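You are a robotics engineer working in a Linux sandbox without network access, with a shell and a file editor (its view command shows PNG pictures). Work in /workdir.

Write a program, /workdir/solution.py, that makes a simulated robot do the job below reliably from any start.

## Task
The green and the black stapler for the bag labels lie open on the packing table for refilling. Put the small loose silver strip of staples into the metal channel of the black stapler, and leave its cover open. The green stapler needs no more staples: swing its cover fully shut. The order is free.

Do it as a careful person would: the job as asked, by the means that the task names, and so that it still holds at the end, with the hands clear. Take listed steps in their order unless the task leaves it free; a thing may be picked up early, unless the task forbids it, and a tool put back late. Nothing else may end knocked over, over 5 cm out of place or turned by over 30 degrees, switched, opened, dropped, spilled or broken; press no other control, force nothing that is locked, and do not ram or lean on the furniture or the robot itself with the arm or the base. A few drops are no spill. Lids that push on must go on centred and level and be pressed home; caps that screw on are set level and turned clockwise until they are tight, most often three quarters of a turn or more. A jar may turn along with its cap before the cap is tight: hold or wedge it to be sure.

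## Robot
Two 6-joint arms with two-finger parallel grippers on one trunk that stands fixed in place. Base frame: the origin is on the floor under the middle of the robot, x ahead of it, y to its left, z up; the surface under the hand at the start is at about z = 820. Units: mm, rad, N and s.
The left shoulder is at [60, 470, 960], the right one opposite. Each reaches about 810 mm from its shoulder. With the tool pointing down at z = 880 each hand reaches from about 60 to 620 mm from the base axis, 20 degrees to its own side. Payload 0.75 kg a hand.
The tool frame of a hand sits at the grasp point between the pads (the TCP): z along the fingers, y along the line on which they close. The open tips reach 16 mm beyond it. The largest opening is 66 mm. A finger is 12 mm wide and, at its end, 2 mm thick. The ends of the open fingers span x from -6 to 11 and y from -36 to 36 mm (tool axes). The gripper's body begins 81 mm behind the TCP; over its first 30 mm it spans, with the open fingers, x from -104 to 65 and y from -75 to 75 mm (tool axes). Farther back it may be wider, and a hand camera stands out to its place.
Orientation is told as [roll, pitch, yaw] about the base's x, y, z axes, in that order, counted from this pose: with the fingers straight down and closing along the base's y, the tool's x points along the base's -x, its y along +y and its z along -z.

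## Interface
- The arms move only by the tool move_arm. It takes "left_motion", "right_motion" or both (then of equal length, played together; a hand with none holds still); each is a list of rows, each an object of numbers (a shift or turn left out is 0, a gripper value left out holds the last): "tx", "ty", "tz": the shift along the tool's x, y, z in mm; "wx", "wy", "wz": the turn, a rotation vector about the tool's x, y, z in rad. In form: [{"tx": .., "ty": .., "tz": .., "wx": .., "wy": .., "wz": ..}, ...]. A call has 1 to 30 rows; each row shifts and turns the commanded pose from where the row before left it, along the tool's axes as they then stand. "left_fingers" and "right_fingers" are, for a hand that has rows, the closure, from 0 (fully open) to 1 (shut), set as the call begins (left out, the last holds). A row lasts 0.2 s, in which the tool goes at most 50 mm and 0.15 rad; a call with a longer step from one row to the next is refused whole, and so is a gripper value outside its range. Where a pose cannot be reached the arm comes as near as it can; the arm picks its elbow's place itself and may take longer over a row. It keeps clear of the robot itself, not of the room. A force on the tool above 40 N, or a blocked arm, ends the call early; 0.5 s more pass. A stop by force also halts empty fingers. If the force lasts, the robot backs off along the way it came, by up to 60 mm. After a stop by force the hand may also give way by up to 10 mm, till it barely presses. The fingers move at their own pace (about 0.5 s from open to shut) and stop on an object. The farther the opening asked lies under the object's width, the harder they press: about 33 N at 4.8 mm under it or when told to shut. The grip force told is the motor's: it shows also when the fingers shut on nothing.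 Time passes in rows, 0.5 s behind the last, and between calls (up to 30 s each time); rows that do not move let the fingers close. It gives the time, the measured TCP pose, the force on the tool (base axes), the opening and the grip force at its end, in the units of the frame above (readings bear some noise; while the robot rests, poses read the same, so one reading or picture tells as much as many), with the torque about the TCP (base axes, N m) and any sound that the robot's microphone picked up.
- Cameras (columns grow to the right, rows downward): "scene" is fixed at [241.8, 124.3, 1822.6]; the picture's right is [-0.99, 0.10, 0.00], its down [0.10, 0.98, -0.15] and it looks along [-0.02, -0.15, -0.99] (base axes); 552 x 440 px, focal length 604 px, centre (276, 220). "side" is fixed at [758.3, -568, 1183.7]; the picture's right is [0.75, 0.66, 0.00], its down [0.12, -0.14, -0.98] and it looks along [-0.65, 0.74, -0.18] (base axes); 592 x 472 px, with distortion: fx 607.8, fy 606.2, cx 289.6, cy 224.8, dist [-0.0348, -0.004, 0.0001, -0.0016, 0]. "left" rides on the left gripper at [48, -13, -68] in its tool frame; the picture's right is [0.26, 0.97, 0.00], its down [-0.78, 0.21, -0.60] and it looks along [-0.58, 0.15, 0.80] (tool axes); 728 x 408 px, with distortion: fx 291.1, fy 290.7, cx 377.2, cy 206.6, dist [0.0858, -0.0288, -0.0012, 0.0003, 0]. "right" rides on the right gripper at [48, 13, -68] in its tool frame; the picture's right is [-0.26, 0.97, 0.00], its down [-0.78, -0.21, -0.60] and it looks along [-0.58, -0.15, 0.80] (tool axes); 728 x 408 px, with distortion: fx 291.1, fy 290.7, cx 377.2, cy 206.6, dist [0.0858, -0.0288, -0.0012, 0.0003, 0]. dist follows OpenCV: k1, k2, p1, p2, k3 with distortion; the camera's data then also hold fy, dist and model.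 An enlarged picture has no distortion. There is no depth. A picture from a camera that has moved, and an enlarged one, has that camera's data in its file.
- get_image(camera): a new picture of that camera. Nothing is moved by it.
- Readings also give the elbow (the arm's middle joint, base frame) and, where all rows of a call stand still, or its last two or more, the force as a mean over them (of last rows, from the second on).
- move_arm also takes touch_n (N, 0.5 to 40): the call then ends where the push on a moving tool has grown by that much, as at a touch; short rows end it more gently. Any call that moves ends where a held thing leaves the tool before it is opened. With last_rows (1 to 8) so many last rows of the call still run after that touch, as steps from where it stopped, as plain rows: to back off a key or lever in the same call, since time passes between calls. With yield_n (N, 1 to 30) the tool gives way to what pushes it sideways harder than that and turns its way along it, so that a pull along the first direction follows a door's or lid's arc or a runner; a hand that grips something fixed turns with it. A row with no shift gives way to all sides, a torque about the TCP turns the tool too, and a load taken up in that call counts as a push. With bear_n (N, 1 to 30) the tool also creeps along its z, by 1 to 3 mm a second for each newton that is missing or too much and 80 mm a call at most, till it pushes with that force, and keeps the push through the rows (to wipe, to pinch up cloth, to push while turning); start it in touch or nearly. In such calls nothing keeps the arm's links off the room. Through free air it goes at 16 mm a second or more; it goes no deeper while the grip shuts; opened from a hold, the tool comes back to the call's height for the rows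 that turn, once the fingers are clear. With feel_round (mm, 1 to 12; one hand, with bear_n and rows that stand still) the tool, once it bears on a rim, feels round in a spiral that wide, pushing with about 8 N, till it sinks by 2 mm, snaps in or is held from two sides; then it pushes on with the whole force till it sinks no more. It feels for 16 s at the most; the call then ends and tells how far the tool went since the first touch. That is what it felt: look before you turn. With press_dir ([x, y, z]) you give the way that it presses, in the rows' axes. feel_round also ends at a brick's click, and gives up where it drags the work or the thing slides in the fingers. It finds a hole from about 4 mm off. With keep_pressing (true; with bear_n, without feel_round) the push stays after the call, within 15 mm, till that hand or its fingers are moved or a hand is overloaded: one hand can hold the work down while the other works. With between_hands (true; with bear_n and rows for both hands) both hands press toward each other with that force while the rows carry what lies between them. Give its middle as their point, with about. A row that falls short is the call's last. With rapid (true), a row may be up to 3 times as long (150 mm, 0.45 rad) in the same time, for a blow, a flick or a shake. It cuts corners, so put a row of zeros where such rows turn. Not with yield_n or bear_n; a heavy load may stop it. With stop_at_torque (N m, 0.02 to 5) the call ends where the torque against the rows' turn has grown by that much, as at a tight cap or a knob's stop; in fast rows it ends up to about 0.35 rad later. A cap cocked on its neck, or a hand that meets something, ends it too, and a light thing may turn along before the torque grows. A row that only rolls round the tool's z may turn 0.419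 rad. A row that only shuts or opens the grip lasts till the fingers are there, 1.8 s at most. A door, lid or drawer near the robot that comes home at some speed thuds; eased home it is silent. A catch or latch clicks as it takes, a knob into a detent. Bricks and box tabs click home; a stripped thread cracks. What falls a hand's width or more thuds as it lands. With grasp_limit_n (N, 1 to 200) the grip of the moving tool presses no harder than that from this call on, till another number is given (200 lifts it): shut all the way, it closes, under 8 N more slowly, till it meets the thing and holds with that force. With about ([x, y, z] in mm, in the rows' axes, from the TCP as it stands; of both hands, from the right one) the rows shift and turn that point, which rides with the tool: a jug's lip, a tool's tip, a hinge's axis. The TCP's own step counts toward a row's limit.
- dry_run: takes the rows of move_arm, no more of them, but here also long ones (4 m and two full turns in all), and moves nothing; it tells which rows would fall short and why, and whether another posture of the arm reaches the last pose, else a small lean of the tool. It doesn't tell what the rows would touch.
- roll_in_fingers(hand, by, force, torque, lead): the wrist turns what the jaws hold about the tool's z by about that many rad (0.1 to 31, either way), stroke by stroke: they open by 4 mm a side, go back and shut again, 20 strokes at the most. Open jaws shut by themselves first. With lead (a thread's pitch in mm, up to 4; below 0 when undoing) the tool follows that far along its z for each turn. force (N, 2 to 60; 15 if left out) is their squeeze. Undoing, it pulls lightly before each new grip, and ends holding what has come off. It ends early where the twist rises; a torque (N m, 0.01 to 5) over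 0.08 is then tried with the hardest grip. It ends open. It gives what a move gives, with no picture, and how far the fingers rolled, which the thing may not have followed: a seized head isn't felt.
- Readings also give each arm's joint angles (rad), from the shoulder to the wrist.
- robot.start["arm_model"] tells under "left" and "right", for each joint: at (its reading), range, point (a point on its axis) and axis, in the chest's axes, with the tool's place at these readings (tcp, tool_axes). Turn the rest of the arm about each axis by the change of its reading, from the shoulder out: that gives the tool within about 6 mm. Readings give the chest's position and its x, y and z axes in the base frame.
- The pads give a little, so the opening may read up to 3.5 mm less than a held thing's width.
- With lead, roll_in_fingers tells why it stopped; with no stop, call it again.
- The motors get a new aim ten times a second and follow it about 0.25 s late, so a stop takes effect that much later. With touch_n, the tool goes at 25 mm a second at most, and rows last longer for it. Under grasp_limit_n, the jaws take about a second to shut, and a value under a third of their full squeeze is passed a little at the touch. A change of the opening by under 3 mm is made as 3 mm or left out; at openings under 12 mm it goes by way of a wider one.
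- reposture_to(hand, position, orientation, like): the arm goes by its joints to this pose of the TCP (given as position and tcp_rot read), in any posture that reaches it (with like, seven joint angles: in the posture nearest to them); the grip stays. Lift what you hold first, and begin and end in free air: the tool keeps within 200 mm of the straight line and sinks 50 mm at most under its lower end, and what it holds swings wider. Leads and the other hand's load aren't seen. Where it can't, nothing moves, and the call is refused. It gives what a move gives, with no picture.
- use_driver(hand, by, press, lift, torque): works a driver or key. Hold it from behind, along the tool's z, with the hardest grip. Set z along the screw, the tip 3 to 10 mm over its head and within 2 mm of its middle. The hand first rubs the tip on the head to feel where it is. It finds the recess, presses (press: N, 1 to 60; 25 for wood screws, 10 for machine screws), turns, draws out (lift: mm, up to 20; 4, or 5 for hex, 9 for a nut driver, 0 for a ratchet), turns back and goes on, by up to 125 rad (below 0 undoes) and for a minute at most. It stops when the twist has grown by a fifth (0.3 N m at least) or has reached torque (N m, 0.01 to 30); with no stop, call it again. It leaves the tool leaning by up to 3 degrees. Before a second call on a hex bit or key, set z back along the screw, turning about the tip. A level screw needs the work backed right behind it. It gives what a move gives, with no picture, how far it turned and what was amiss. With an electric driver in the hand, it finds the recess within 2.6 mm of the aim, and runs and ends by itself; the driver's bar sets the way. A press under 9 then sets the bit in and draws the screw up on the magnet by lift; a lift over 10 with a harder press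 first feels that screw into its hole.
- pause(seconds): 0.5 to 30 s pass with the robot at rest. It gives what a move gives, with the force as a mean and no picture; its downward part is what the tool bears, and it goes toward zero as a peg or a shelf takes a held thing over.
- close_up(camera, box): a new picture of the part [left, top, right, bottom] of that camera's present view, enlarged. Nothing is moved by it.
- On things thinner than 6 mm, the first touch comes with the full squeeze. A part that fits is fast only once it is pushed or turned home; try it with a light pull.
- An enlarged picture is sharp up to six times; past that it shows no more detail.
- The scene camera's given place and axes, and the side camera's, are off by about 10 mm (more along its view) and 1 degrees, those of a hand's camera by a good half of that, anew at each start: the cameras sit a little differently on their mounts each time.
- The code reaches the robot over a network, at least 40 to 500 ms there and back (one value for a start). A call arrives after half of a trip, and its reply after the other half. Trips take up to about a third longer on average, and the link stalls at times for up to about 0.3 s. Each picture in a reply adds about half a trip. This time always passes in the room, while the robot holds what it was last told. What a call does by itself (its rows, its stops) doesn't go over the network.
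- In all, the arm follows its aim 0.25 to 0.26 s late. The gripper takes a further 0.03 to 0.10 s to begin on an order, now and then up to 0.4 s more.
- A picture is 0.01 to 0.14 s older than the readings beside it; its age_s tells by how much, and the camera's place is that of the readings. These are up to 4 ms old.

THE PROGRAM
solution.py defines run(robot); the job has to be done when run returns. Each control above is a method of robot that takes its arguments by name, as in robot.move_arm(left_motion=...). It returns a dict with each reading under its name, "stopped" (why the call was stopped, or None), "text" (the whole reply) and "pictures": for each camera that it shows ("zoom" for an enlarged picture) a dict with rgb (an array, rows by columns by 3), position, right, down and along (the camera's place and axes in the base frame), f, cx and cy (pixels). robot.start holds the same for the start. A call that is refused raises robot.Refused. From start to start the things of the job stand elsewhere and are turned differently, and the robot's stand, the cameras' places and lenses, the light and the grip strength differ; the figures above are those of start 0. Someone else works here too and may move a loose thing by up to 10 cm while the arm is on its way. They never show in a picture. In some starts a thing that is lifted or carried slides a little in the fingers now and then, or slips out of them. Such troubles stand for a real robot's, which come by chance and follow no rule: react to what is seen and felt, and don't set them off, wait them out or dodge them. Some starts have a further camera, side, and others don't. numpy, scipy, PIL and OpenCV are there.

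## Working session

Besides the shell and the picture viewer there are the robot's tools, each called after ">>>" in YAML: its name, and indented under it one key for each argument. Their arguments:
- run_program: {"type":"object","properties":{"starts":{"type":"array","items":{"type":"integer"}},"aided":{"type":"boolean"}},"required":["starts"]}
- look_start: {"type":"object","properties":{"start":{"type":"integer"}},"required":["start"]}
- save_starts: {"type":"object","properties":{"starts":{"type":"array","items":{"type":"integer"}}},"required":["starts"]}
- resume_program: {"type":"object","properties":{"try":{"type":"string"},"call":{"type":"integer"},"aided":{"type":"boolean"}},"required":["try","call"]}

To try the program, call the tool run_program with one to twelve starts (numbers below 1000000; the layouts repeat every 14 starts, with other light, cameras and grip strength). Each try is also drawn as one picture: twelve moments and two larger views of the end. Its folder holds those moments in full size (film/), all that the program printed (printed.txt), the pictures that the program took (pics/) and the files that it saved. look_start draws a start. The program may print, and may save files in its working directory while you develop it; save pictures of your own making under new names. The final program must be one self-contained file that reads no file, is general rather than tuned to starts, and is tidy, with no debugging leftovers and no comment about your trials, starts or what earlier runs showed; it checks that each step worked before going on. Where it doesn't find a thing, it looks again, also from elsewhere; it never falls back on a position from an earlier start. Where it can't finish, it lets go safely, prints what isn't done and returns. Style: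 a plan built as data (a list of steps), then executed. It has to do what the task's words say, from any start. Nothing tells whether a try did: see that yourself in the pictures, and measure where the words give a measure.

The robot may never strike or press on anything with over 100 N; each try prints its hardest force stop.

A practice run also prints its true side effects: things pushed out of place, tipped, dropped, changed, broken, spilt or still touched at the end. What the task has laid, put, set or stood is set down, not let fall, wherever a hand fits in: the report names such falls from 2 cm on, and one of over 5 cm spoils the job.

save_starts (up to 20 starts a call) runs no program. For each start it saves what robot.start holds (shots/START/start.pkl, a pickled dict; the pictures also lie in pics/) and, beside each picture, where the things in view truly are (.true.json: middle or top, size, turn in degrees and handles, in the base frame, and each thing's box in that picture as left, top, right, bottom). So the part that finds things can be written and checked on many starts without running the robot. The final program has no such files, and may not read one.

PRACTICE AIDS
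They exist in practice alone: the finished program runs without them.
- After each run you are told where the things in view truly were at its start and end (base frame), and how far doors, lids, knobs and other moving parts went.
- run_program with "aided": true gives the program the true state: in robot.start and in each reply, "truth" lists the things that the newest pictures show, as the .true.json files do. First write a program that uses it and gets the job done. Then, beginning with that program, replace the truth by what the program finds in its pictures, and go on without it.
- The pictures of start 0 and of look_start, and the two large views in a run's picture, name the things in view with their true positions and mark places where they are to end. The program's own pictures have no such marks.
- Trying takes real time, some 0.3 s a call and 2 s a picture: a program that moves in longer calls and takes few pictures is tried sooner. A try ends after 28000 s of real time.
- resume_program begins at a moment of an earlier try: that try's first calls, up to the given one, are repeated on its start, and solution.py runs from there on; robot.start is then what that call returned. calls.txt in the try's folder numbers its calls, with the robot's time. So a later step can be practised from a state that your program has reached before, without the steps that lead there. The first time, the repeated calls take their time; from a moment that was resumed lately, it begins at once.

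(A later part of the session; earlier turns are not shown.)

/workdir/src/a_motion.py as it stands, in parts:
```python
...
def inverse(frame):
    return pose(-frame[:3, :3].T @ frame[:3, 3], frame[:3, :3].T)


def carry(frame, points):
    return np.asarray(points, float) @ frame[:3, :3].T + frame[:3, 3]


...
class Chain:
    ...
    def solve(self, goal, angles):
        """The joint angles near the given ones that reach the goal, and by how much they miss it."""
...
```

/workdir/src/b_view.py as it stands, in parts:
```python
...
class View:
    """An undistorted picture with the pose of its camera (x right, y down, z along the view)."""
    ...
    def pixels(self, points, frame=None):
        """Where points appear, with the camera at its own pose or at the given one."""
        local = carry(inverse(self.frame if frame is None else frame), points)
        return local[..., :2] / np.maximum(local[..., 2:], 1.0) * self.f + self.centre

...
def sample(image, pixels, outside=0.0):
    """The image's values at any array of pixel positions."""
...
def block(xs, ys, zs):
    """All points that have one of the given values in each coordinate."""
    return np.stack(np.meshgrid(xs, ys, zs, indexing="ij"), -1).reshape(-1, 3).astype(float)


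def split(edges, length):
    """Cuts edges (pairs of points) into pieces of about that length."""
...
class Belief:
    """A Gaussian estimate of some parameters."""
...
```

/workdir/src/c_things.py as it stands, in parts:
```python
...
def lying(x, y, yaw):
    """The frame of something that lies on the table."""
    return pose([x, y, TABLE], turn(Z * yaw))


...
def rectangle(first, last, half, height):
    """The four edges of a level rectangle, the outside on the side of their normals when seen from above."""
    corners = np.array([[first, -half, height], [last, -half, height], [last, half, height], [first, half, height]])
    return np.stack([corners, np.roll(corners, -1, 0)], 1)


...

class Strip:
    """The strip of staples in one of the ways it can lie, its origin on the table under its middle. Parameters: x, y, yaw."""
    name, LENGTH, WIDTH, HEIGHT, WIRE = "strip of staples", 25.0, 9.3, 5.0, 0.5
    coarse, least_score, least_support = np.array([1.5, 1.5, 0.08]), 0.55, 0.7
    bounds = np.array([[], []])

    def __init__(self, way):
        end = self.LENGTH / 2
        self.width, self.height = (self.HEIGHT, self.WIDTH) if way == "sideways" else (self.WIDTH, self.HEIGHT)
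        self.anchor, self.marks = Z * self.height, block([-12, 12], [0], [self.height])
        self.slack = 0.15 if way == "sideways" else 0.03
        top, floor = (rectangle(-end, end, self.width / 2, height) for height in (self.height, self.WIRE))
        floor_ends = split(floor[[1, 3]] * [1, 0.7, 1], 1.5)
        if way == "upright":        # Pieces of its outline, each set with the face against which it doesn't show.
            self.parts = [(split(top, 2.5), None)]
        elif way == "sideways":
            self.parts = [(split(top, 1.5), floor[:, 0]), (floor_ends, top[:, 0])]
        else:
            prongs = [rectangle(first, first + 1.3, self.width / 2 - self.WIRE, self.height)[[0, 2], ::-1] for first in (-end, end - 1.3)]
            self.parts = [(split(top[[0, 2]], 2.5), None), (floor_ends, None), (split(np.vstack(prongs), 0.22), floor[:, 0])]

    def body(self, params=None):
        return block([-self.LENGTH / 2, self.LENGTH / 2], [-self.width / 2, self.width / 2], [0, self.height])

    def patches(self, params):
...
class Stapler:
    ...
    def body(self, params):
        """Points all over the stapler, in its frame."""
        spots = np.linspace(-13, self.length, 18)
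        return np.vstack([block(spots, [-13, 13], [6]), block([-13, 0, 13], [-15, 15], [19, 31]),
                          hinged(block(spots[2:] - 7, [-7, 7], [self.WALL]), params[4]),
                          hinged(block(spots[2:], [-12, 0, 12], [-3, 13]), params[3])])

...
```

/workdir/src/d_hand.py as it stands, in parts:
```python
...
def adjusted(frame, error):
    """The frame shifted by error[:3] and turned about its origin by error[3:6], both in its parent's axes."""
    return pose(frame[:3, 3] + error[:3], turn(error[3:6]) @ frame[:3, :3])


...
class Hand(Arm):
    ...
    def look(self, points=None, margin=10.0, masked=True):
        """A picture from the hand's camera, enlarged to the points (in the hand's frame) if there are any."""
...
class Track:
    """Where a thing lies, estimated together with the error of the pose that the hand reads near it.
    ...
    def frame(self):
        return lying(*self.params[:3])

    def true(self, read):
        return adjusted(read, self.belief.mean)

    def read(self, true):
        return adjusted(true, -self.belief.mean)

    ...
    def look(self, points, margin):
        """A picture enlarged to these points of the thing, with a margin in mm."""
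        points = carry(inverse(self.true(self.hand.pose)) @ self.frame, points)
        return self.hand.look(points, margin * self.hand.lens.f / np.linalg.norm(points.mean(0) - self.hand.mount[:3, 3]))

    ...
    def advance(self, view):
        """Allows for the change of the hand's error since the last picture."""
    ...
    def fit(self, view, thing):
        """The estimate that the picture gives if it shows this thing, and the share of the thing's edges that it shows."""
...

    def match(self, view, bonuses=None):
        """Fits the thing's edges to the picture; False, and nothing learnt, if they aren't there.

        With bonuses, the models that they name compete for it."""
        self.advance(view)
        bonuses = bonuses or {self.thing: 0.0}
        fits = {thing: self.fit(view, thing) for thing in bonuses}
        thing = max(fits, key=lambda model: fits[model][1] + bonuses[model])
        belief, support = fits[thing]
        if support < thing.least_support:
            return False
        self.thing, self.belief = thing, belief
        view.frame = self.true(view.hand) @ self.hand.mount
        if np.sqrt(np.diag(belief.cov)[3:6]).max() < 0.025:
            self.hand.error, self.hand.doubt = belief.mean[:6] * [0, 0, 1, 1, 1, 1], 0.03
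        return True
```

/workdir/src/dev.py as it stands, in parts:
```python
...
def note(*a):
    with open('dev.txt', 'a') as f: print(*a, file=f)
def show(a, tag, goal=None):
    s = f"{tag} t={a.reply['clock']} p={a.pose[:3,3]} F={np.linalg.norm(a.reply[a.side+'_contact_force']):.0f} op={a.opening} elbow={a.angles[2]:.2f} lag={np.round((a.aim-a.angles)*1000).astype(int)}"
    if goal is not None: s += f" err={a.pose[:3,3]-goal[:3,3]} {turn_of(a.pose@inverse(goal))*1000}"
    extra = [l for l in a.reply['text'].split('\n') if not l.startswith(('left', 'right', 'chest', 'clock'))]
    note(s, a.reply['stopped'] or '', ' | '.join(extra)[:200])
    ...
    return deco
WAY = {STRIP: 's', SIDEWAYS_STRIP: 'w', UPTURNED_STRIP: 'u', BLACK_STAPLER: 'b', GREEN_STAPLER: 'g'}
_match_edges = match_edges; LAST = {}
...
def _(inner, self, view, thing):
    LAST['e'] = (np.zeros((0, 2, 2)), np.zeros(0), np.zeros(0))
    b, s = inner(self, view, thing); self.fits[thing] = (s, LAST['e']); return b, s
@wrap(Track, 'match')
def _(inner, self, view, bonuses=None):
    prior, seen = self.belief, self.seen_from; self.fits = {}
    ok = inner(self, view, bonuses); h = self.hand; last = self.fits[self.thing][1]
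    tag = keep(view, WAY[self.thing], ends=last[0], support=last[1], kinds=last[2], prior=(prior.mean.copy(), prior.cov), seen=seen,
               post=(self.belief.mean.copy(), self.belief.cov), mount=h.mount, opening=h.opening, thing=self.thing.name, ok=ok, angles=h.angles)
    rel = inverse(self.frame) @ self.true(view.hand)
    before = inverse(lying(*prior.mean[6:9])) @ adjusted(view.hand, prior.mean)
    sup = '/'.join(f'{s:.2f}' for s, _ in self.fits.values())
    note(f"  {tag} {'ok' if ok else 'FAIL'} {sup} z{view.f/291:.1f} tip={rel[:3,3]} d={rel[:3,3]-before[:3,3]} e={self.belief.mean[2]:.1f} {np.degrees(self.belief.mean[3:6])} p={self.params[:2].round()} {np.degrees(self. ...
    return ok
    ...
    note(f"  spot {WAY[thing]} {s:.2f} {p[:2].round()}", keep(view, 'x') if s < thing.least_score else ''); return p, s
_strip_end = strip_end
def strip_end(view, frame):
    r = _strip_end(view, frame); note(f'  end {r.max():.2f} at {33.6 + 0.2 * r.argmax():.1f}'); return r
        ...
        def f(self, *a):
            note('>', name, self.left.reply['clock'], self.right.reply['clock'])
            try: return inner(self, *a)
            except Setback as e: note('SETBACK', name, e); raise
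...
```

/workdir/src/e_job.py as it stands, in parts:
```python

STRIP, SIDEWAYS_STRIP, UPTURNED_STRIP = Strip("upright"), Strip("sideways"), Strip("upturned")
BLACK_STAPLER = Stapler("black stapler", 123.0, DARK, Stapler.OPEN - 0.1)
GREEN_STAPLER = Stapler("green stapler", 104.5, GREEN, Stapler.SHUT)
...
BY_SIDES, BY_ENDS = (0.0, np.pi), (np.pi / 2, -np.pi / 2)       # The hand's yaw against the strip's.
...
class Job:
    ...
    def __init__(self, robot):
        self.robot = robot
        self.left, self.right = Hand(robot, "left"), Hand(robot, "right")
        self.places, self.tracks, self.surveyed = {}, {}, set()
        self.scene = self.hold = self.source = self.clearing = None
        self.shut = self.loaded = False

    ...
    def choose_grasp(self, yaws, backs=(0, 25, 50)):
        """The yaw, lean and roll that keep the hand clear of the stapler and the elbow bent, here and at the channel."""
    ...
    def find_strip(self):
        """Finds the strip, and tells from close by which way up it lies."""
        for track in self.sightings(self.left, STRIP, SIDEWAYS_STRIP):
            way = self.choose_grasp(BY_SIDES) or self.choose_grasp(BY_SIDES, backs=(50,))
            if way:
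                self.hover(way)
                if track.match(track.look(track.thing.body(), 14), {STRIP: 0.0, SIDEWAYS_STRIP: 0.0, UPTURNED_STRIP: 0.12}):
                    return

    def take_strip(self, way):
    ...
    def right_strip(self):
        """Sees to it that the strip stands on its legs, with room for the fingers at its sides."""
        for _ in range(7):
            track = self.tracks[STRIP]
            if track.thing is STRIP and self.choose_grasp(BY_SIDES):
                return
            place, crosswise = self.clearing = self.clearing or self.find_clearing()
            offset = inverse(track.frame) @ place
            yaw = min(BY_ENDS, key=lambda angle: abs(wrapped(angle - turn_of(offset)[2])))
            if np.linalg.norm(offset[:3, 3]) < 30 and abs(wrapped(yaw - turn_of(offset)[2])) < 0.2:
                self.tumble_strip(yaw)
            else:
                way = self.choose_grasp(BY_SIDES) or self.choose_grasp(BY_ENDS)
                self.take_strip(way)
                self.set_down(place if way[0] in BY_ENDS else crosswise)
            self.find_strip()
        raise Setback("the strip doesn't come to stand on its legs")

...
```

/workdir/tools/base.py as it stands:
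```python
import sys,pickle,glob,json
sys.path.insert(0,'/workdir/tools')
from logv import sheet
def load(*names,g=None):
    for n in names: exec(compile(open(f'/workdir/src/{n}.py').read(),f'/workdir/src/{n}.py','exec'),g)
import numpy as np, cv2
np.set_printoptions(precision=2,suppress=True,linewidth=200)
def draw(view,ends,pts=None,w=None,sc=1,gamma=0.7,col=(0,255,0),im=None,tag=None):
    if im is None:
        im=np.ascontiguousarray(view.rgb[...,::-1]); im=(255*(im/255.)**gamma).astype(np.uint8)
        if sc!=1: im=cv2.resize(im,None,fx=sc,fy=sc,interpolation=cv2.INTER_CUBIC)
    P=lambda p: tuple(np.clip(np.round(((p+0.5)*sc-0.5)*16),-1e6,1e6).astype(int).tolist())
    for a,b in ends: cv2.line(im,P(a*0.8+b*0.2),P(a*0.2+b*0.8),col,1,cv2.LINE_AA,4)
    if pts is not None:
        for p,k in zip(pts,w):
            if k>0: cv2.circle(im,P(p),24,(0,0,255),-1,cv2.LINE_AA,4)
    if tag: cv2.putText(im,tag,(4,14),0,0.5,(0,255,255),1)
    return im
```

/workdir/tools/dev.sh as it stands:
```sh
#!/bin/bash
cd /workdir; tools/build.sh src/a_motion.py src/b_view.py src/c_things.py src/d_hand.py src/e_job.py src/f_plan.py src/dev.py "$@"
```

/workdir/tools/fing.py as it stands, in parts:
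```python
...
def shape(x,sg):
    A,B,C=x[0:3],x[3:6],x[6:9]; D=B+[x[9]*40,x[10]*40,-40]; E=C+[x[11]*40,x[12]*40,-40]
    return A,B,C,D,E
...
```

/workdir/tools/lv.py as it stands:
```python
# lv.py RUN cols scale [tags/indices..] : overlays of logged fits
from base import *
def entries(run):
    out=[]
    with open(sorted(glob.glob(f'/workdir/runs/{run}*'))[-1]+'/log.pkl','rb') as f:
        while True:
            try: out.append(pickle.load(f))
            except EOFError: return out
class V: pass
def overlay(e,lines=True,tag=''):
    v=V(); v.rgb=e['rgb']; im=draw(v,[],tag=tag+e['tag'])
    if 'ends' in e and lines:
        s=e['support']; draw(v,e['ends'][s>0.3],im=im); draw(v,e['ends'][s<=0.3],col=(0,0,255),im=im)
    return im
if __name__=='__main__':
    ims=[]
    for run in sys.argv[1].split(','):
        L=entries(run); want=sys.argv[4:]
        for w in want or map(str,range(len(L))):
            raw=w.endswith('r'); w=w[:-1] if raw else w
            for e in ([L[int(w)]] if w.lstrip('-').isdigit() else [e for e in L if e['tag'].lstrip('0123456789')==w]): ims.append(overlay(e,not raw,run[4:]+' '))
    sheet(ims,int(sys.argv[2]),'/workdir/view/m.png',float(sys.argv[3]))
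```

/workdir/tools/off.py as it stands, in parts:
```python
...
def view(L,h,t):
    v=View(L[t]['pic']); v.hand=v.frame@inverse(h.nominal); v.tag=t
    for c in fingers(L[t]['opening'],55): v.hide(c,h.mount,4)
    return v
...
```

```bash
cd /workdir && sed -n '/^clearing/,$p' runs/023_start0/dev.txt | cut -c1-200 | sed 's/ e=.*p=/ p=/'
```

```text
clearing [310. 280. 820.] [0. 0. 0.] [ 0.  0. 90.]
  way [180.   0.   0.]
  8s ok 1.00 z3.2 tip=[ 0.2 -0.2 54.3] d=[-0.   0.3  0.2] p=[423. 200.] [-195.3]
  9s ok 1.00 z3.4 tip=[-2.  -0.3 23.6] d=[ 0.  -0.3  0.7] p=[422. 200.] [-195.3]
  10s ok 1.00 z3.6 tip=[-0.7 -0.2  9.3] d=[-0.1  0.2  0.1] p=[422. 200.] [-195.4]
  11s ok 1.00 z3.9 tip=[-0.1 -0.5  1.2] d=[-0.  -0.2  0.3] p=[422. 200.] [-195.4]
   12held [-0.1  1.4 -0. ] 8.1
> set_down 64.1 8.7
  touch 834.2 833.1/6 831.8/7 830.8/7 829.2/7 827.8/6 825.6/7 824.6/6 823.2/6 821.5/7 821.2/9 820.7/17
   13last [-0.1  1.4 -0. ] 8.1
> find_strip 87.2 8.7
  spot s 1.00 [314. 277.] 
  14s ok 1.00 z1.0 tip=[ -2.2 -39.9 176.4] d=[ 0.3  2.6 -2.5] p=[311. 277.] [-88.8]
  15s ok 1.00/0.88/0.70 z3.7 tip=[-8.5  1.3 57.9] d=[-4.4 -1.2  1.7] p=[314. 276.] [-89.7]
> tumble_strip 104.5 8.7
  way [ 90. -38.   0.]
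  16s ok 1.00 z3.9 tip=[ 3.8 32.6 52.7] d=[ 6.5 -1.2  6.2] p=[315. 276.] [-89.6]
  17s ok 1.00 z4.4 tip=[ 0.3 14.  20. ] d=[ 0.8  0.6 -0. ] p=[315. 276.] [-90.]
  18s ok 1.00 z5.1 tip=[-1.2  5.1 10.3] d=[0.2 0.  0.4] p=[315. 276.] [-90.3]
  19s ok 1.00 z5.5 tip=[-0.1  1.   3.7] d=[-0.3  0.2  0.1] p=[315. 276.] [-90.]
   20held [  1.1   3.7 -38.1] 24.0
  touch 833.5 830.9/6 829.0/7 828.6/10 827.8/10 827.7/15 827.6/17
   21last [  1.1   3.7 -38.1] 24.3
> survey 148.5 8.7
> inspect_channel 148.5 8.7
  22b ok 0.86 z2.0 tip=[ 43.7   1.5 117.1] d=[-0.6 -0.3  0.9] p=[330.  78.] [-45.7 137.6  14.2]
  end 0.02 at 52.6
  23b ok 1.00 z1.6 tip=[27.5  2.2 57.6] d=[-1.   0.8  0.4] p=[330.  78.] [-45.6 137.5  14.2]
  end 0.02 at 50.8
  24b ok 0.95 z1.5 tip=[63.2 -0.2 46.2] d=[ 1.5 -0.2 -1.2] p=[330.  78.] [-45.5 137.5  14.2]
  end 0.03 at 45.4
> find_strip 161.7 8.7
  spot s 0.89 [324. 296.] 
  25s FAIL 0.29 z1.0 tip=[ 19.3 -49.5 180. ] d=[0. 0. 0.] p=[324. 296.] [-85.6]
  spot w 0.99 [323. 296.] 
  26w ok 1.00 z1.0 tip=[-20.5  47.6 179.7] d=[-0.5 -0.2 -0.3] p=[323. 296.] [92.9]
  27w ok 0.50/1.00/0.35 z3.6 tip=[ 5.2 -1.3 59.4] d=[ 4.7 -0.4  0. ] p=[323. 295.] [92.1]
> tumble_strip 177.2 8.7
  way [-90. -38.   0.]
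  28w ok 0.99 z4.2 tip=[ -6.2 -34.7  54.6] d=[-6.7 -0.2  5.1] p=[323. 296.] [92.3]
  29w ok 1.00 z4.9 tip=[ -0.9 -12.7  23.2] d=[-0.7  1.2  1.3] p=[324. 296.] [91.7]
  30w ok 1.00 z5.8 tip=[ 0.7 -5.4 11.6] d=[-0.   0.1  0.4] p=[324. 296.] [91.7]
  31w ok 1.00 z6.0 tip=[ 0.7 -0.7  5.7] d=[ 0.1 -0.2  0.1] p=[324. 296.] [91.7]
   32held [  0.5   5.6 -38.5] 24.3
  touch 836.4 832.8/5 831.9/8 830.3/7 829.1/8 827.7/7 827.5/10 827.4/15
   33last [  0.5   5.6 -38.5] 24.3
> find_strip 217.9 8.7
  spot s 1.00 [329. 318.] 
  34s ok 1.00 z1.0 tip=[ 21.4 -41.2 174.2] d=[-0.3  2.4 -1. ] p=[327. 318.] [-85.2]
  35u ok 1.00/0.91/1.00 z3.7 tip=[-6.5 -1.8 57.1] d=[-4.7 -2.5  1.2] p=[330. 317.] [-86.4]
  way [0. 0. 0.]
  36u ok 1.00 z3.2 tip=[-0.6  1.5 56.1] d=[ 0.1 -0.4 -0.3] p=[331. 317.] [-86.1]
  37u ok 0.95 z3.4 tip=[-2.3  0.4 22.2] d=[-1.2  0.  -0.1] p=[331. 317.] [-86.]
  38u ok 0.88 z3.7 tip=[-1.3  0.5  9.6] d=[-0.3 -0.   0.4] p=[332. 317.] [-86.]
  39u ok 0.97 z3.9 tip=[-0.7  1.   0.8] d=[-0.2  0.3  0.1] p=[332. 317.] [-86.1]
   40held [-0.6  1.3 -0.2] 8.1
> set_down 252.8 8.7
  touch 831.0 828.7/8 827.1/7 825.4/7 823.4/7 821.5/5 820.5/8 820.3/13 820.2/16
   41last [-0.6  1.3 -0.2] 8.1
> find_strip 276.6 8.7
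  spot s 0.99 [307. 276.] 
  42s ok 1.00 z1.0 tip=[  4.5  33.3 177.3] d=[ 0.6 -1.8 -0.3] p=[305. 276.] [90.5]
  43s ok 1.00/0.88/0.87 z3.7 tip=[10.4  0.7 57.8] d=[6.  0.6 1. ] p=[307. 272.] [90.]
> pick_strip 294.1 8.7
  way [180.   8.   0.]
  44s ok 1.00 z3.3 tip=[10.6  1.1 57.2] d=[ 0.1  0.1 -0.4] p=[307. 271.] [90.1]
  45s ok 1.00 z3.5 tip=[ 1.5  0.4 23.3] d=[-1.4  0.6  0.7] p=[307. 272.] [90.4]
  46s ok 1.00 z3.8 tip=[-0.4 -0.8 10. ] d=[-0.5 -0.1  0.1] p=[307. 272.] [90.4]
  47s ok 1.00 z4.0 tip=[-0.9 -1.   1.1] d=[-0.8  0.1 -0. ] p=[308. 272.] [90.5]
   48held [1.9 1.2 8. ] 8.4
> carry_strip 307.5 8.7
  49b ok 0.99 z1.5 tip=[66.6  4.1 37.1] d=[-0.   2.4 -0.9] p=[330.  78.] [-45.5 137.5  14.2]
> insert_strip 314.2 8.7
  50b ok 0.99 z2.1 tip=[67.1  0.6 36.3] d=[ 0.1 -0.1 -0.2] p=[330.  78.] [-45.5 137.5  14.2]
  51b ok 0.98 z2.1 tip=[66.7  0.2 34.2] d=[ 0.  -0.1  0. ] p=[330.  78.] [-45.5 137.5  14.3]
   52last [1.9 1.2 8. ] 8.4
  release [0.77, -0.19, -0.88] [ 0.5  0.  -0.5] [0.74, 1.26, -0.77]
> inspect_channel 336.2 8.7
  53b ok 0.98 z1.6 tip=[27.6 -0.7 58.9] d=[-2.4 -1.8  2.3] p=[331.  78.] [-45.9 137.5  14.3]
  end 0.15 at 49.8
  54b ok 0.97 z1.6 tip=[64.1  1.2 49.9] d=[ 0.9  0.  -1.1] p=[331.  78.] [-45.8 137.5  14.3]
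  end 0.08 at 50.6
> survey 342.2 8.7
> inspect_channel 342.2 8.7
  55b ok 1.00 z1.6 tip=[29.7  2.6 59.9] d=[-0.8 -0.2  1. ] p=[331.  78.] [-45.9 137.5  14.3]
  end 0.14 at 50.0
  56b ok 0.98 z1.6 tip=[63.6  1.3 49.8] d=[ 0.9  0.1 -0.8] p=[331.  78.] [-45.9 137.4  14.3]
  end 0.13 at 50.6
> find_strip 348.4 8.7
  spot s 0.55 [195. 181.] 57x
  spot w 0.58 [199. 195.] 
  58w FAIL 0.28 z1.0 tip=[-76.2  69.7 184. ] d=[0. 0. 0.] p=[199. 195.] [-91.3]
> overview 357.4 8.7
  spot s 0.76 [260. 158.] 
  spot b 1.00 [317.  97.] 
  spot g 1.00 [ 317. -134.] 
  spot s 0.67 [306.  95.] 
  59s ok 0.78 z1.0 tip=[106.    9.6 177. ] d=[-0.9 -8.1 -0.1] p=[304.  95.] [132.9]
  60w ok 0.40/0.92/0.52 z3.8 tip=[-30.1   1.4  92.5] d=[-13.9  -4.   39.8] p=[305.  95.] [131.6]
  way None
> let_go 378.4 8.7
> survey 381.7 8.7
> inspect_channel 381.7 8.7
  61b ok 0.95 z2.0 tip=[ 43.7   0.3 119.5] d=[-0.5 -0.8  1.1] p=[331.  78.] [-45.9 137.4  14.3]
  end 0.12 at 50.6
  62b ok 1.00 z1.6 tip=[29.8  2.7 58.4] d=[-1.3  0.9  0.2] p=[331.  78.] [-45.9 137.4  14.3]
  end 0.17 at 49.4
  63b ok 0.95 z1.6 tip=[64.6 -0.2 49.6] d=[ 1.7 -0.1 -1.4] p=[331.  78.] [-45.9 137.4  14.3]
  end 0.10 at 50.8
> find_strip 397.1 8.7
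  spot s 0.68 [287. 136.] 
  64s FAIL 0.51 z1.0 tip=[ 34.3   7.6 179.8] d=[0. 0. 0.] p=[287. 136.] [-135.1]
  spot w 0.68 [287. 136.] 
  65w FAIL 0.41 z1.0 tip=[-34.3  -7.6 179.8] d=[0. 0. 0.] p=[287. 136.] [45.]
> overview 405.5 8.7
  spot s 0.76 [259. 159.] 
  spot b 1.00 [325.  90.] 
  spot g 1.00 [ 317. -135.] 
  spot s 0.65 [306.  94.] 
  66s ok 0.78 z1.0 tip=[-108.1   -8.9  178. ] d=[0.6 9.  0.1] p=[304.  95.] [-47.]
  67w ok 0.52/0.89/0.21 z3.7 tip=[21.7 -3.8 77.9] d=[ 7.9  3.8 26. ] p=[305.  95.] [-49.7]
  way None
> let_go 427.4 8.7
```

```bash
cd /workdir/tools && python3 lv.py 023_start0 4 0.5 15r 35r 43r 43 36r 37r 38r 39r 44r 45r 46r 47r 48r 54r 60 67
```

```text
(no output)
```

View /workdir/view/m.png

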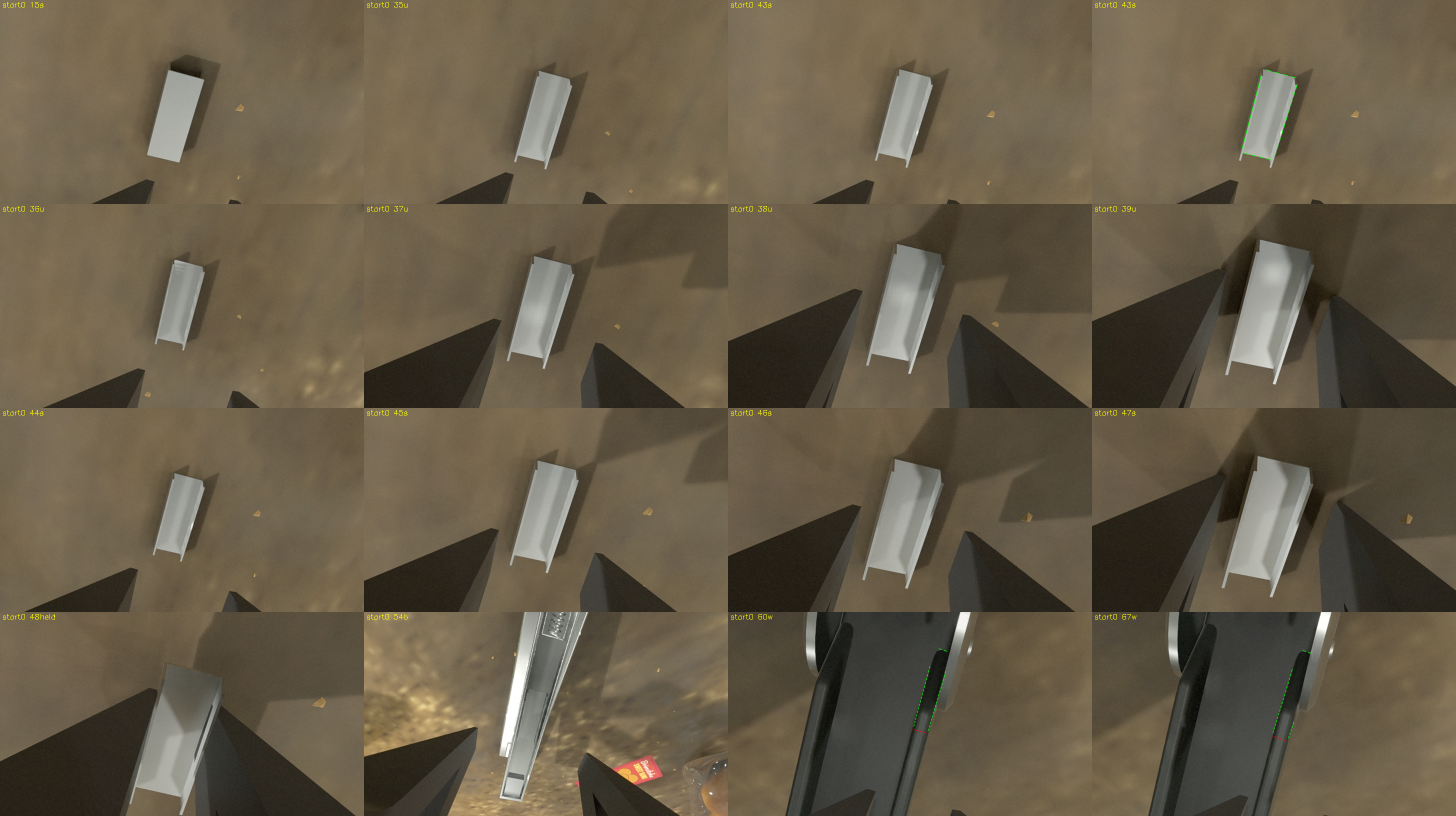

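```bash
cd /workdir/tools && cat sba.py | head -20; ls ../runs | tail -32 | tr '\n' ' '; cat > pr.py <<'EOF'
from lv import *
load('a_motion','b_view','c_things','d_hand','e_job',g=globals())
def view_of(e):
    v=View.__new__(View); v.f=e['f']; v.centre=e['centre']; v.rgb=e['rgb']; v.free=e['free'].astype(np.float32); v.frame=e['frame']; v.hand=e['hand']
    v.size=np.array(v.rgb.shape[1::-1]); v.soft=cv2.GaussianBlur(v.rgb.astype(np.float32),(0,0),0.7)+8; return v
class H: pass
def track_of(e,thing):
    h=H(); h.mount=e['mount']; h.error=np.zeros(6); h.doubt=0.06
    t=Track(h,thing,e['prior'][0][6:]); t.belief=Belief(*e['prior']); t.seen_from=e['seen']; return t
def prongs(view, frame):
    far = -np.sign(carry(inverse(frame), view.frame[:3, 3])[0])
    points = block(far * np.linspace(13.3, 14.5, 7), np.arange(-80, 81) / 10, [Strip.HEIGHT])
    colours = np.log(sample(view.soft, view.pixels(carry(frame, points)), 8.0)).reshape(7, -1, 3).mean(0)
    out=[]
    for mix in ([-1,0,1],[1/3]*3,[-2/3,1/3,4/3]):
        cool = colours @ mix
        ridge = cool[12:-12] - np.maximum(cool[:-24], cool[24:])
        out.append((ridge[:35].max(), ridge[-35:].max()))
    return np.array(out)
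if __name__=='__main__':
  for d in sorted(glob.glob('/workdir/runs/0[12]*')):
    try: L=entries(d.split('/')[-1])
    except Exception: continue
    for e in L:
        if 'prior' in e and 'seen' in e and e.get('ok') and e['tag'][-1] in 'su' and e['f']>800:
            v=view_of(e); t=track_of(e,STRIP); 
            if not t.match(v): print(d[-12:],e['tag'],'nofit'); continue
            rel=inverse(t.frame)@t.true(v.hand)
            if abs(rel[0,0])<0.7 or rel[2,3]<15: continue
            r=prongs(v,t.frame); print(d[-12:],e['tag'],'h=%.0f'%rel[2,3],r.min(1),r.max(1))
EOF
python3 pr.py > /tmp/pr.txt; wc -l /tmp/pr.txt; sort -t'[' -k2 -n -r /tmp/pr.txt | head -32
```

```text
# bundle adjustment of the strip views: size of the strip and edge bias
from lv import *
load('a_motion','b_view','c_things','d_hand','e_job',g=globals())
def view_of(e,gamma=1.0):
    v=View.__new__(View); v.f,v.centre,v.rgb=e['f'],e['centre'],e['rgb']; v.free=e['free'].astype(np.float32); v.frame=e['frame']; v.hand=e['hand']
    v.size=np.array(v.rgb.shape[1::-1]); x=v.rgb.astype(np.float32)
    v.soft=cv2.GaussianBlur(x,(0,0),0.7)+8
    return v
if __name__=='__main__':
  for run,idx in (('017_start5',range(7,12)),('017_start5',range(19,24)),('017_start13',range(7,12)),('017_start3',range(9,14)),('017_start7',range(12,17)),('018_start4',range(3,7)),('018_start5',range(4,8))):
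    L=entries(run); obs=[]
    for i in idx:
        e=L[i]; v=view_of(e); px,w,seen=find_edges(v,e['ends'],e['kinds'],1.5); obs.append((e,v,px,w*seen))
    x0=np.r_[obs[-1][0]['post'][0],1,1,0]
    def res(x,mode):
        out=[]
        for k,(e,v,px,w) in enumerate(obs):
            d=x[12+6*k:18+6*k]
            cam=inverse(lying(*x[6:9]))@adjusted(e['hand'],x[:6]+d)@e['mount']
            ends=v.pixels(Strip.rim*[x[9],x[10],1],cam)
005_start2 006_start2 007_start0 009_start1 009_start11 009_start3 009_start5 009_start8 009_start9 010_start0 011_start2 012_start2 013_start2 014_start7 014_start8 015_start2 016_start2 017_start13 017_start3 017_start5 017_start7 018_start4 018_start5 019_start10 019_start13 019_start3 019_start5 020_start12 020_start6 021_start0 022_start0 023_start0 145 /tmp/pr.txt
s/023_start0 45s h=23 [0.41 0.8  1.21] [0.49 0.96 1.45]
s/023_start0 44s h=57 [0.41 0.78 1.21] [0.49 0.87 1.36]
s/023_start0 43s h=58 [0.4  0.82 1.22] [0.48 0.84 1.32]
s/023_start0 35u h=57 [0.39 0.8  1.2 ] [0.43 0.88 1.31]
s/023_start0 37u h=22 [0.33 0.65 0.98] [0.34 0.75 1.09]
s/012_start2 17s h=23 [0.31 0.88 1.23] [0.34 0.93 1.23]
s/012_start2 16s h=54 [0.19 0.38 0.57] [0.2  0.39 0.59]
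s/023_start0 36u h=56 [0.18 0.32 0.51] [0.2  0.34 0.54]
s/012_start2 15s h=146 [0.1  0.18 0.29] [0.11 0.2  0.31]
/019_start10 20s h=24 [ 0.02 -0.01  0.02] [0.04 0.02 0.03]
s/023_start0 8s h=54 [ 0.01 -0.    0.02] [0.01 0.02 0.02]
s/022_start0 7s h=57 [ 0.01 -0.01  0.01] [0.01 0.01 0.03]
s/021_start0 15s h=57 [0.01 0.01 0.02] [0.02 0.01 0.03]
s/020_start6 27s h=25 [0.01 0.02 0.03] [0.01 0.02 0.03]
s/020_start6 26s h=59 [0.01 0.01 0.03] [0.03 0.02 0.04]
s/020_start6 25s h=59 [0.01 0.01 0.01] [0.01 0.02 0.03]
s/020_start6 19s h=58 [0.01 0.   0.02] [0.02 0.01 0.02]
s/020_start6 18s h=59 [0.01 0.   0.01] [0.03 0.   0.03]
s/019_start5 20s h=23 [0.01 0.01 0.02] [0.02 0.05 0.04]
s/018_start5 24s h=23 [ 0.01  0.   -0.  ] [0.01 0.01 0.01]
s/018_start4 29s h=26 [0.01 0.01 0.01] [0.02 0.04 0.07]
s/018_start4 19s h=23 [ 0.01 -0.    0.01] [0.01 0.03 0.04]
s/011_start2 12s h=55 [0.01 0.   0.  ] [0.01 0.01 0.01]
s/011_start2 11s h=146 [ 0.01 -0.02 -0.02] [ 0.01 -0.01 -0.01]
/020_start12 15s h=59 [ 0.01  0.   -0.01] [ 0.01  0.01 -0.01]
/019_start13 34s h=24 [ 0.01 -0.    0.02] [0.02 0.04 0.03]
/019_start13 33s h=57 [0.01 0.01 0.03] [0.03 0.03 0.05]
/019_start13 32s h=144 [ 0.01 -0.01 -0.01] [0.02 0.03 0.04]
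/019_start13 22s h=23 [0.01 0.01 0.02] [0.01 0.03 0.02]
/019_start13 20s h=141 [0.01 0.01 0.02] [0.02 0.03 0.04]
/019_start10 19s h=56 [ 0.01 -0.01 -0.01] [0.02 0.01 0.03]
/019_start10 18s h=141 [ 0.01 -0.01  0.01] [0.02 0.02 0.04]
```

```bash
cd /workdir/tools && cat > chi.py <<'EOF'
from pr import *
rows=[]
for d in sorted(glob.glob('/workdir/runs/01[7-9]*')+glob.glob('/workdir/runs/02*')):
    L=entries(d.split('/')[-1])
    for e in L:
        if 'prior' in e and e.get('ok'):
            th={'s':STRIP,'u':STRIP,'w':SIDEWAYS_STRIP,'b':BLACK_STAPLER,'g':GREEN_STAPLER}[e['tag'][-1]]
            v=view_of(e); t=track_of(e,th); t.advance(v)
            z=np.linalg.norm(np.linalg.solve(t.belief.root,e['post'][0]-t.belief.mean))
            extra=''
            if e['tag'][-1] in 'suw' and 50<(inverse(lying(*e['post'][0][6:9]))@adjusted(v.hand,e['post'][0]))[2,3]<100 and e['f']>800:
                for m in (STRIP,SIDEWAYS_STRIP):
                    b,s=t.fit(v,m); extra+=' %.2f(%.1f)'%(s,np.linalg.norm(np.linalg.solve(t.belief.root,b.mean-t.belief.mean)))
            rows.append((z,d[-11:],e['tag'],extra))
for k in 'sbgw':
    zs=np.array([r[0] for r in rows if r[2][-1]==k]); print(k,len(zs),np.percentile(zs,[50,90,97,100]))
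print(*['%.1f %s %s'%r[:3] for r in sorted(rows)[-12:]],sep=' | ')
print(*['%s %s%s'%r[1:] for r in rows if r[3]],sep=' | ')
EOF
python3 chi.py
```

```text
s 229 [0.93 2.09 3.17 3.64]
b 160 [1.22 2.39 3.34 5.94]
g 54 [1.12 2.66 3.9  4.93]
w 29 [0.59 1.   1.23 1.5 ]
3.4 /017_start5 15s | 3.4 019_start10 1g | 3.5 /017_start5 14s | 3.6 /017_start5 9s | 3.7 019_start13 0g | 3.7 /017_start5 4b | 4.2 019_start13 9g | 4.6 /017_start5 0b | 4.9 019_start13 10g | 5.2 /021_start0 24b | 5.2 /017_start7 0b | 5.9 019_start13 42b
017_start13 8s 1.00(2.8) 0.83(2.6) | 017_start13 14s 1.00(2.7) 0.83(2.5) | 017_start13 20s 1.00(2.7) 0.83(2.5) | /017_start3 10s 1.00(2.8) 0.74(2.4) | /017_start5 8s 1.00(3.4) 0.83(3.5) | /017_start5 14s 1.00(3.7) 0.83(3.7) | /017_start5 20s 1.00(3.5) 0.83(3.5) | /017_start7 8s 1.00(2.7) 0.48(0.8) | /017_start7 13s 1.00(3.1) 0.78(3.1) | /017_start7 19s 1.00(3.2) 0.41(1.6) | /018_start4 3s 1.00(0.8) 0.84(1.0) | /018_start5 1s 1.00(0.5) 0.92(1.3) | /018_start5 4s 1.00(0.5) 0.92(1.1) | 019_start10 19s 1.00(1.3) 0.80(1.9) | 019_start13 21s 1.00(0.6) 0.84(0.6) | 019_start13 33s 1.00(0.6) 0.83(0.6) | /019_start3 19s 1.00(0.5) 0.77(1.2) | /019_start5 19s 1.00(0.8) 0.84(1.3) | /019_start5 32s 1.00(0.8) 0.83(1.2) | 020_start12 14s 1.00(0.4) 0.85(1.8) | 020_start12 15s 1.00(0.1) 0.70(2.9) | /020_start6 18s 1.00(0.4) 0.88(1.9) | /020_start6 19s 1.00(0.6) 0.07(0.4) | /020_start6 25s 1.00(0.4) 0.85(2.3) | /020_start6 26s 1.00(0.2) 0.69(2.8) | /021_start0 7s 1.00(1.0) 0.92(2.9) | /021_start0 8s 1.00(0.4) 0.83(3.4) | /021_start0 15s 1.00(0.6) 0.92(1.9) | /021_start0 37w 0.18(0.4) 1.00(1.1) | /022_start0 7s 1.00(0.9) 0.92(2.9) | /022_start0 8s 1.00(0.6) 0.83(3.1) | /022_start0 15s 1.00(0.7) 0.88(2.3) | /022_start0 16s 1.00(0.9) 0.96(1.0) | /022_start0 23s 1.00(0.7) 0.88(2.2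) | /022_start0 24s 1.00(0.8) 0.96(0.9) | /022_start0 35w 0.61(1.6) 1.00(0.4) | /022_start0 36w 0.82(2.8) 0.99(0.7) | /022_start0 47w 0.60(1.7) 1.00(0.5) | /022_start0 48w 0.82(2.8) 0.99(0.7) | /022_start0 59w 0.82(6.3) 1.00(0.5) | /022_start0 60w 0.82(2.9) 1.00(0.6) | /023_start0 7s 1.00(0.9) 0.92(2.9) | /023_start0 8s 1.00(0.5) 0.83(3.5) | /023_start0 15s 1.00(0.7) 0.88(2.3) | /023_start0 16s 1.00(0.9) 0.96(0.9) | /023_start0 27w 0.50(1.6) 1.00(0.5) | /023_start0 28w 0.82(3.0) 0.99(0.7) | /023_start0 35u 1.00(1.5) 0.91(2.3) | /023_start0 36u 0.86(2.0) 0.79(2.2) | /023_start0 43s 1.00(1.3) 0.88(2.6) | /023_start0 44s 1.00(0.6) 0.25(0.8) | /023_start0 60w 0.52(2.4) 0.33(0.8) | /023_start0 67w 0.30(1.0) 0.63(0.4)
```

```bash
cd /workdir && python3 - <<'EOF'
p='src/c_things.py'; s=open(p).read()
a=s.index('class Strip:'); b=s.index('    def body(self, params=None):')
s=s[:a]+'''class Strip:
    """The strip of staples, level or on its side, its origin on the table under its middle. Parameters: x, y, yaw."""
    name, LENGTH, WIDTH, HEIGHT, WIRE = "strip of staples", 25.0, 9.3, 5.0, 0.5
    coarse, least_score, least_support = np.array([1.5, 1.5, 0.08]), 0.55, 0.7
    bounds = np.array([[], []])

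    def __init__(self, sideways):
        self.width, self.height = (self.HEIGHT, self.WIDTH) if sideways else (self.WIDTH, self.HEIGHT)
        self.anchor, self.marks = Z * self.height, block([-12, 12], [0], [self.height])
        self.slack = 0.15 if sideways else 0.03
        top, floor = (rectangle(-self.LENGTH / 2, self.LENGTH / 2, self.width / 2, height) for height in (self.height, self.WIRE))
        if sideways:        # Pieces of its outline, each set with the face against which it doesn't show.
            self.parts = [(split(top, 1.5), floor[:, 0]), (split(floor[[1, 3]] * [1, 0.7, 1], 1.5), top[:, 0])]
        else:
            self.parts = [(split(top, 2.5), None)]

'''+s[b:]
s=s.replace('''def strip_end(view, frame):''','''def legs_up(view, frame):
    """Whether the level strip at that frame, seen lengthwise, lies on its back: its legs then stand out at the far end."""
    far = -np.sign(carry(inverse(frame), view.frame[:3, 3])[0])
    points = block(far * np.linspace(13.3, 14.5, 7), np.arange(-80, 81) / 10, [Strip.HEIGHT])
    silvery = np.log(sample(view.soft, view.pixels(carry(frame, points)), 8.0)).reshape(7, -1, 3).mean(0) @ [-0.7, 0.3, 1.3]
    ridges = silvery[12:-12] - np.maximum(silvery[:-24], silvery[24:])
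    return min(ridges[:35].max(), ridges[-35:].max()) > 0.13


def strip_end(view, frame):''')
open(p,'w').write(s)

p='src/d_hand.py'; s=open(p).read()
a=s.index('    def match(self, view, bonuses=None):'); b=s.index('        self.thing, self.belief = thing, belief')
s=s[:a]+'''    def match(self, view, *models):
        """Fits the edges of the thing, or of the best of these models, to the picture; False if they aren't there."""
        self.advance(view)
        fits = {thing: self.fit(view, thing) for thing in models or [self.thing]}
        thing = max(fits, key=lambda model: fits[model][1])
        belief, support = fits[thing]
        if support < thing.least_support or abs(belief.mean[2]) > 22:
            return False
'''+s[b:]
open(p,'w').write(s)

p='src/e_job.py'; s=open(p).read()
s=s.replace('STRIP, SIDEWAYS_STRIP, UPTURNED_STRIP = Strip("upright"), Strip("sideways"), Strip("upturned")','STRIP, SIDEWAYS_STRIP = Strip(sideways=False), Strip(sideways=True)')
s=s.replace('''                if track.match(track.look(track.thing.body(), 14), {STRIP: 0.0, SIDEWAYS_STRIP: 0.0, UPTURNED_STRIP: 0.12}):
                    return
''','''                view = track.look(track.thing.body(), 14)
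                if track.match(view, STRIP, SIDEWAYS_STRIP):
                    self.upright = track.thing is STRIP and not legs_up(view, track.frame)
                    return
''')
s=s.replace('if track.thing is STRIP and self.choose_grasp(BY_SIDES):','if self.upright and self.choose_grasp(BY_SIDES):')
s=s.replace('self.shut = self.loaded = False','self.shut = self.upright = self.loaded = False')
open(p,'w').write(s)

p='src/dev.py'; s=open(p).read()
s=s.replace(" UPTURNED_STRIP: 'u',","").replace("def _(inner, self, view, bonuses=None):","def _(inner, self, view, *models):").replace("inner(self, view, bonuses)","inner(self, view, *models)")
s=s.replace("_strip_end = strip_end","_legs_up = legs_up\ndef legs_up(view, frame):\n    r = _legs_up(view, frame); note('  legs_up', r); return r\n_strip_end = strip_end")
open(p,'w').write(s)
EOF
tools/dev.sh src/t_tumble.py
```

```text
(no output)
```

>>> run_program:
  starts: [17]

```text
start 17: the program ran to its end; ended at 548 s after 306 calls; force stops 1, the hardest at 73 N; side effects: none; picture: runs/024_start17/film.png
truly, at the start (base frame, mm): staple strip middle [446.0, 44.0, 822.0], turned 143.0 degrees; black stapler staple channel top [432.0, -22.0, 848.0], turned -45.0 degrees; green stapler cover middle [350.0, -170.0, 865.0], turned to 125.0 degrees (shut 4.0, open 125.0); green stapler magazine middle [415.0, -235.0, 843.0], turned to 14.0 degrees (shut 14.0, open 0.0); green stapler middle [412.0, -232.0, 835.0], turned -45.0 degrees; sweet bun middle [610.0, 492.0, 839.0]; sweet bun middle [603.0, 550.0, 839.0]; paper label middle [536.0, 318.0, 820.0], its own corners [[502.0, 315.0, 820.0], [517.0, 290.0, 820.0], [570.0, 321.0, 820.0], [555.0, 346.0, 820.0]], 100% lying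 open; paper label middle [540.0, 300.0, 820.0], its own corners [[507.0, 292.0, 820.0], [526.0, 269.0, 820.0], [573.0, 308.0, 820.0], [554.0, 331.0, 821.0]], 100% lying open; sweet bun middle [547.0, 669.0, 839.0]; black stapler magazine middle [422.0, -12.0, 845.0], turned to 14.0 degrees (shut 14.0, open 0.0); paper label middle [532.0, 272.0, 820.0], its own corners [[525.0, 306.0, 821.0], [501.0, 287.0, 820.0], [539.0, 238.0, 820.0], [563.0, 257.0, 820.0]], 100% lying open; paper label middle [548.0, 276.0, 821.0], its own corners [[552.0, 242.0, 821.0], [577.0, 258.0, 821.0], [544.0, 310.0, 821.0], [519.0, 294.0, 821.0]], 100% lying open; sweet bun middle [666.0, 497.0, 839.0]; open film bag middle [664.0, 527.0, 835.0]; paper label middle [568.0, 282.0, 820.0], its own corners [[568.0, 248.0, 820.0], [595.0, 261.0, 820.0], [568.0, 316.0, 821.0], [541.0, 303.0, 821.0]], 100% lying open
truly, at the end (base frame, mm): staple strip middle [265.0, 244.0, 822.0], turned -87.0 degrees; black stapler staple channel top [432.0, -22.0, 848.0], turned -45.0 degrees; green stapler cover middle [350.0, -170.0, 865.0], turned to 125.0 degrees (shut 4.0, open 125.0); green stapler magazine middle [415.0, -235.0, 843.0], turned to 14.0 degrees (shut 14.0, open 0.0); sweet bun middle [603.0, 550.0, 839.0]; sweet bun middle [610.0, 492.0, 839.0]; green stapler middle [412.0, -232.0, 835.0], turned -45.0 degrees; sweet bun middle [546.0, 727.0, 839.0]; paper label middle [536.0, 318.0, 820.0], its own corners [[502.0, 315.0, 820.0], [517.0, 290.0, 820.0], [570.0, 321.0, 820.0], [555.0, 346.0, 820.0]], 100% lying open; label drawer middle [462.0, 610.0, 725.0], slid to 0.0 (shut 0.0, open 300.0); sweet bun middle [604.0, 670.0, 839.0]; paper label middle [540.0, 300.0, 820.0], its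 own corners [[507.0, 292.0, 820.0], [526.0, 269.0, 820.0], [573.0, 308.0, 820.0], [554.0, 331.0, 821.0]], 100% lying open; open film bag middle [576.0, 727.0, 835.0]; foil wrapper middle [468.0, -564.0, 708.0], its own corners [[419.0, -537.0, 700.0], [429.0, -603.0, 700.0], [517.0, -585.0, 701.0], [509.0, -527.0, 700.0]], 90% lying open
truly, parts that move: green stapler cover turns from 4 (shut) to 125 (open) degrees: 125 at the start, 125 to 125 on the way, 125 at the end; green stapler magazine turns from 14 (shut) to 0 (open) degrees: 14 at the start, 14 to 14 on the way, 14 at the end; black stapler magazine turns from 14 (shut) to 0 (open) degrees: 14 at the start, 14 to 14 on the way, 14 at the end; black stapler cover turns from 4 (shut) to 125 (open) degrees: 125 at the start, 125 to 125 on the way, 125 at the end; label drawer slides from 0 (shut) to 300 (open) mm: 0 at the start, 0 to 0 on the way, 0 at the end; staple drawer slides from 0 (shut) to 300 (open) mm: 0 at the start, 0 to 0 on the way, 0 at the end
right_strip: the left arm was stopped in row 15 (left hand): the held thing left the tool
right_strip: the left arm was stopped in row 1 (left hand): the force on the tool passed its limit at 73 N (the readings are from after the stop)
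right_strip: the fingers don't hold the strip
False
```

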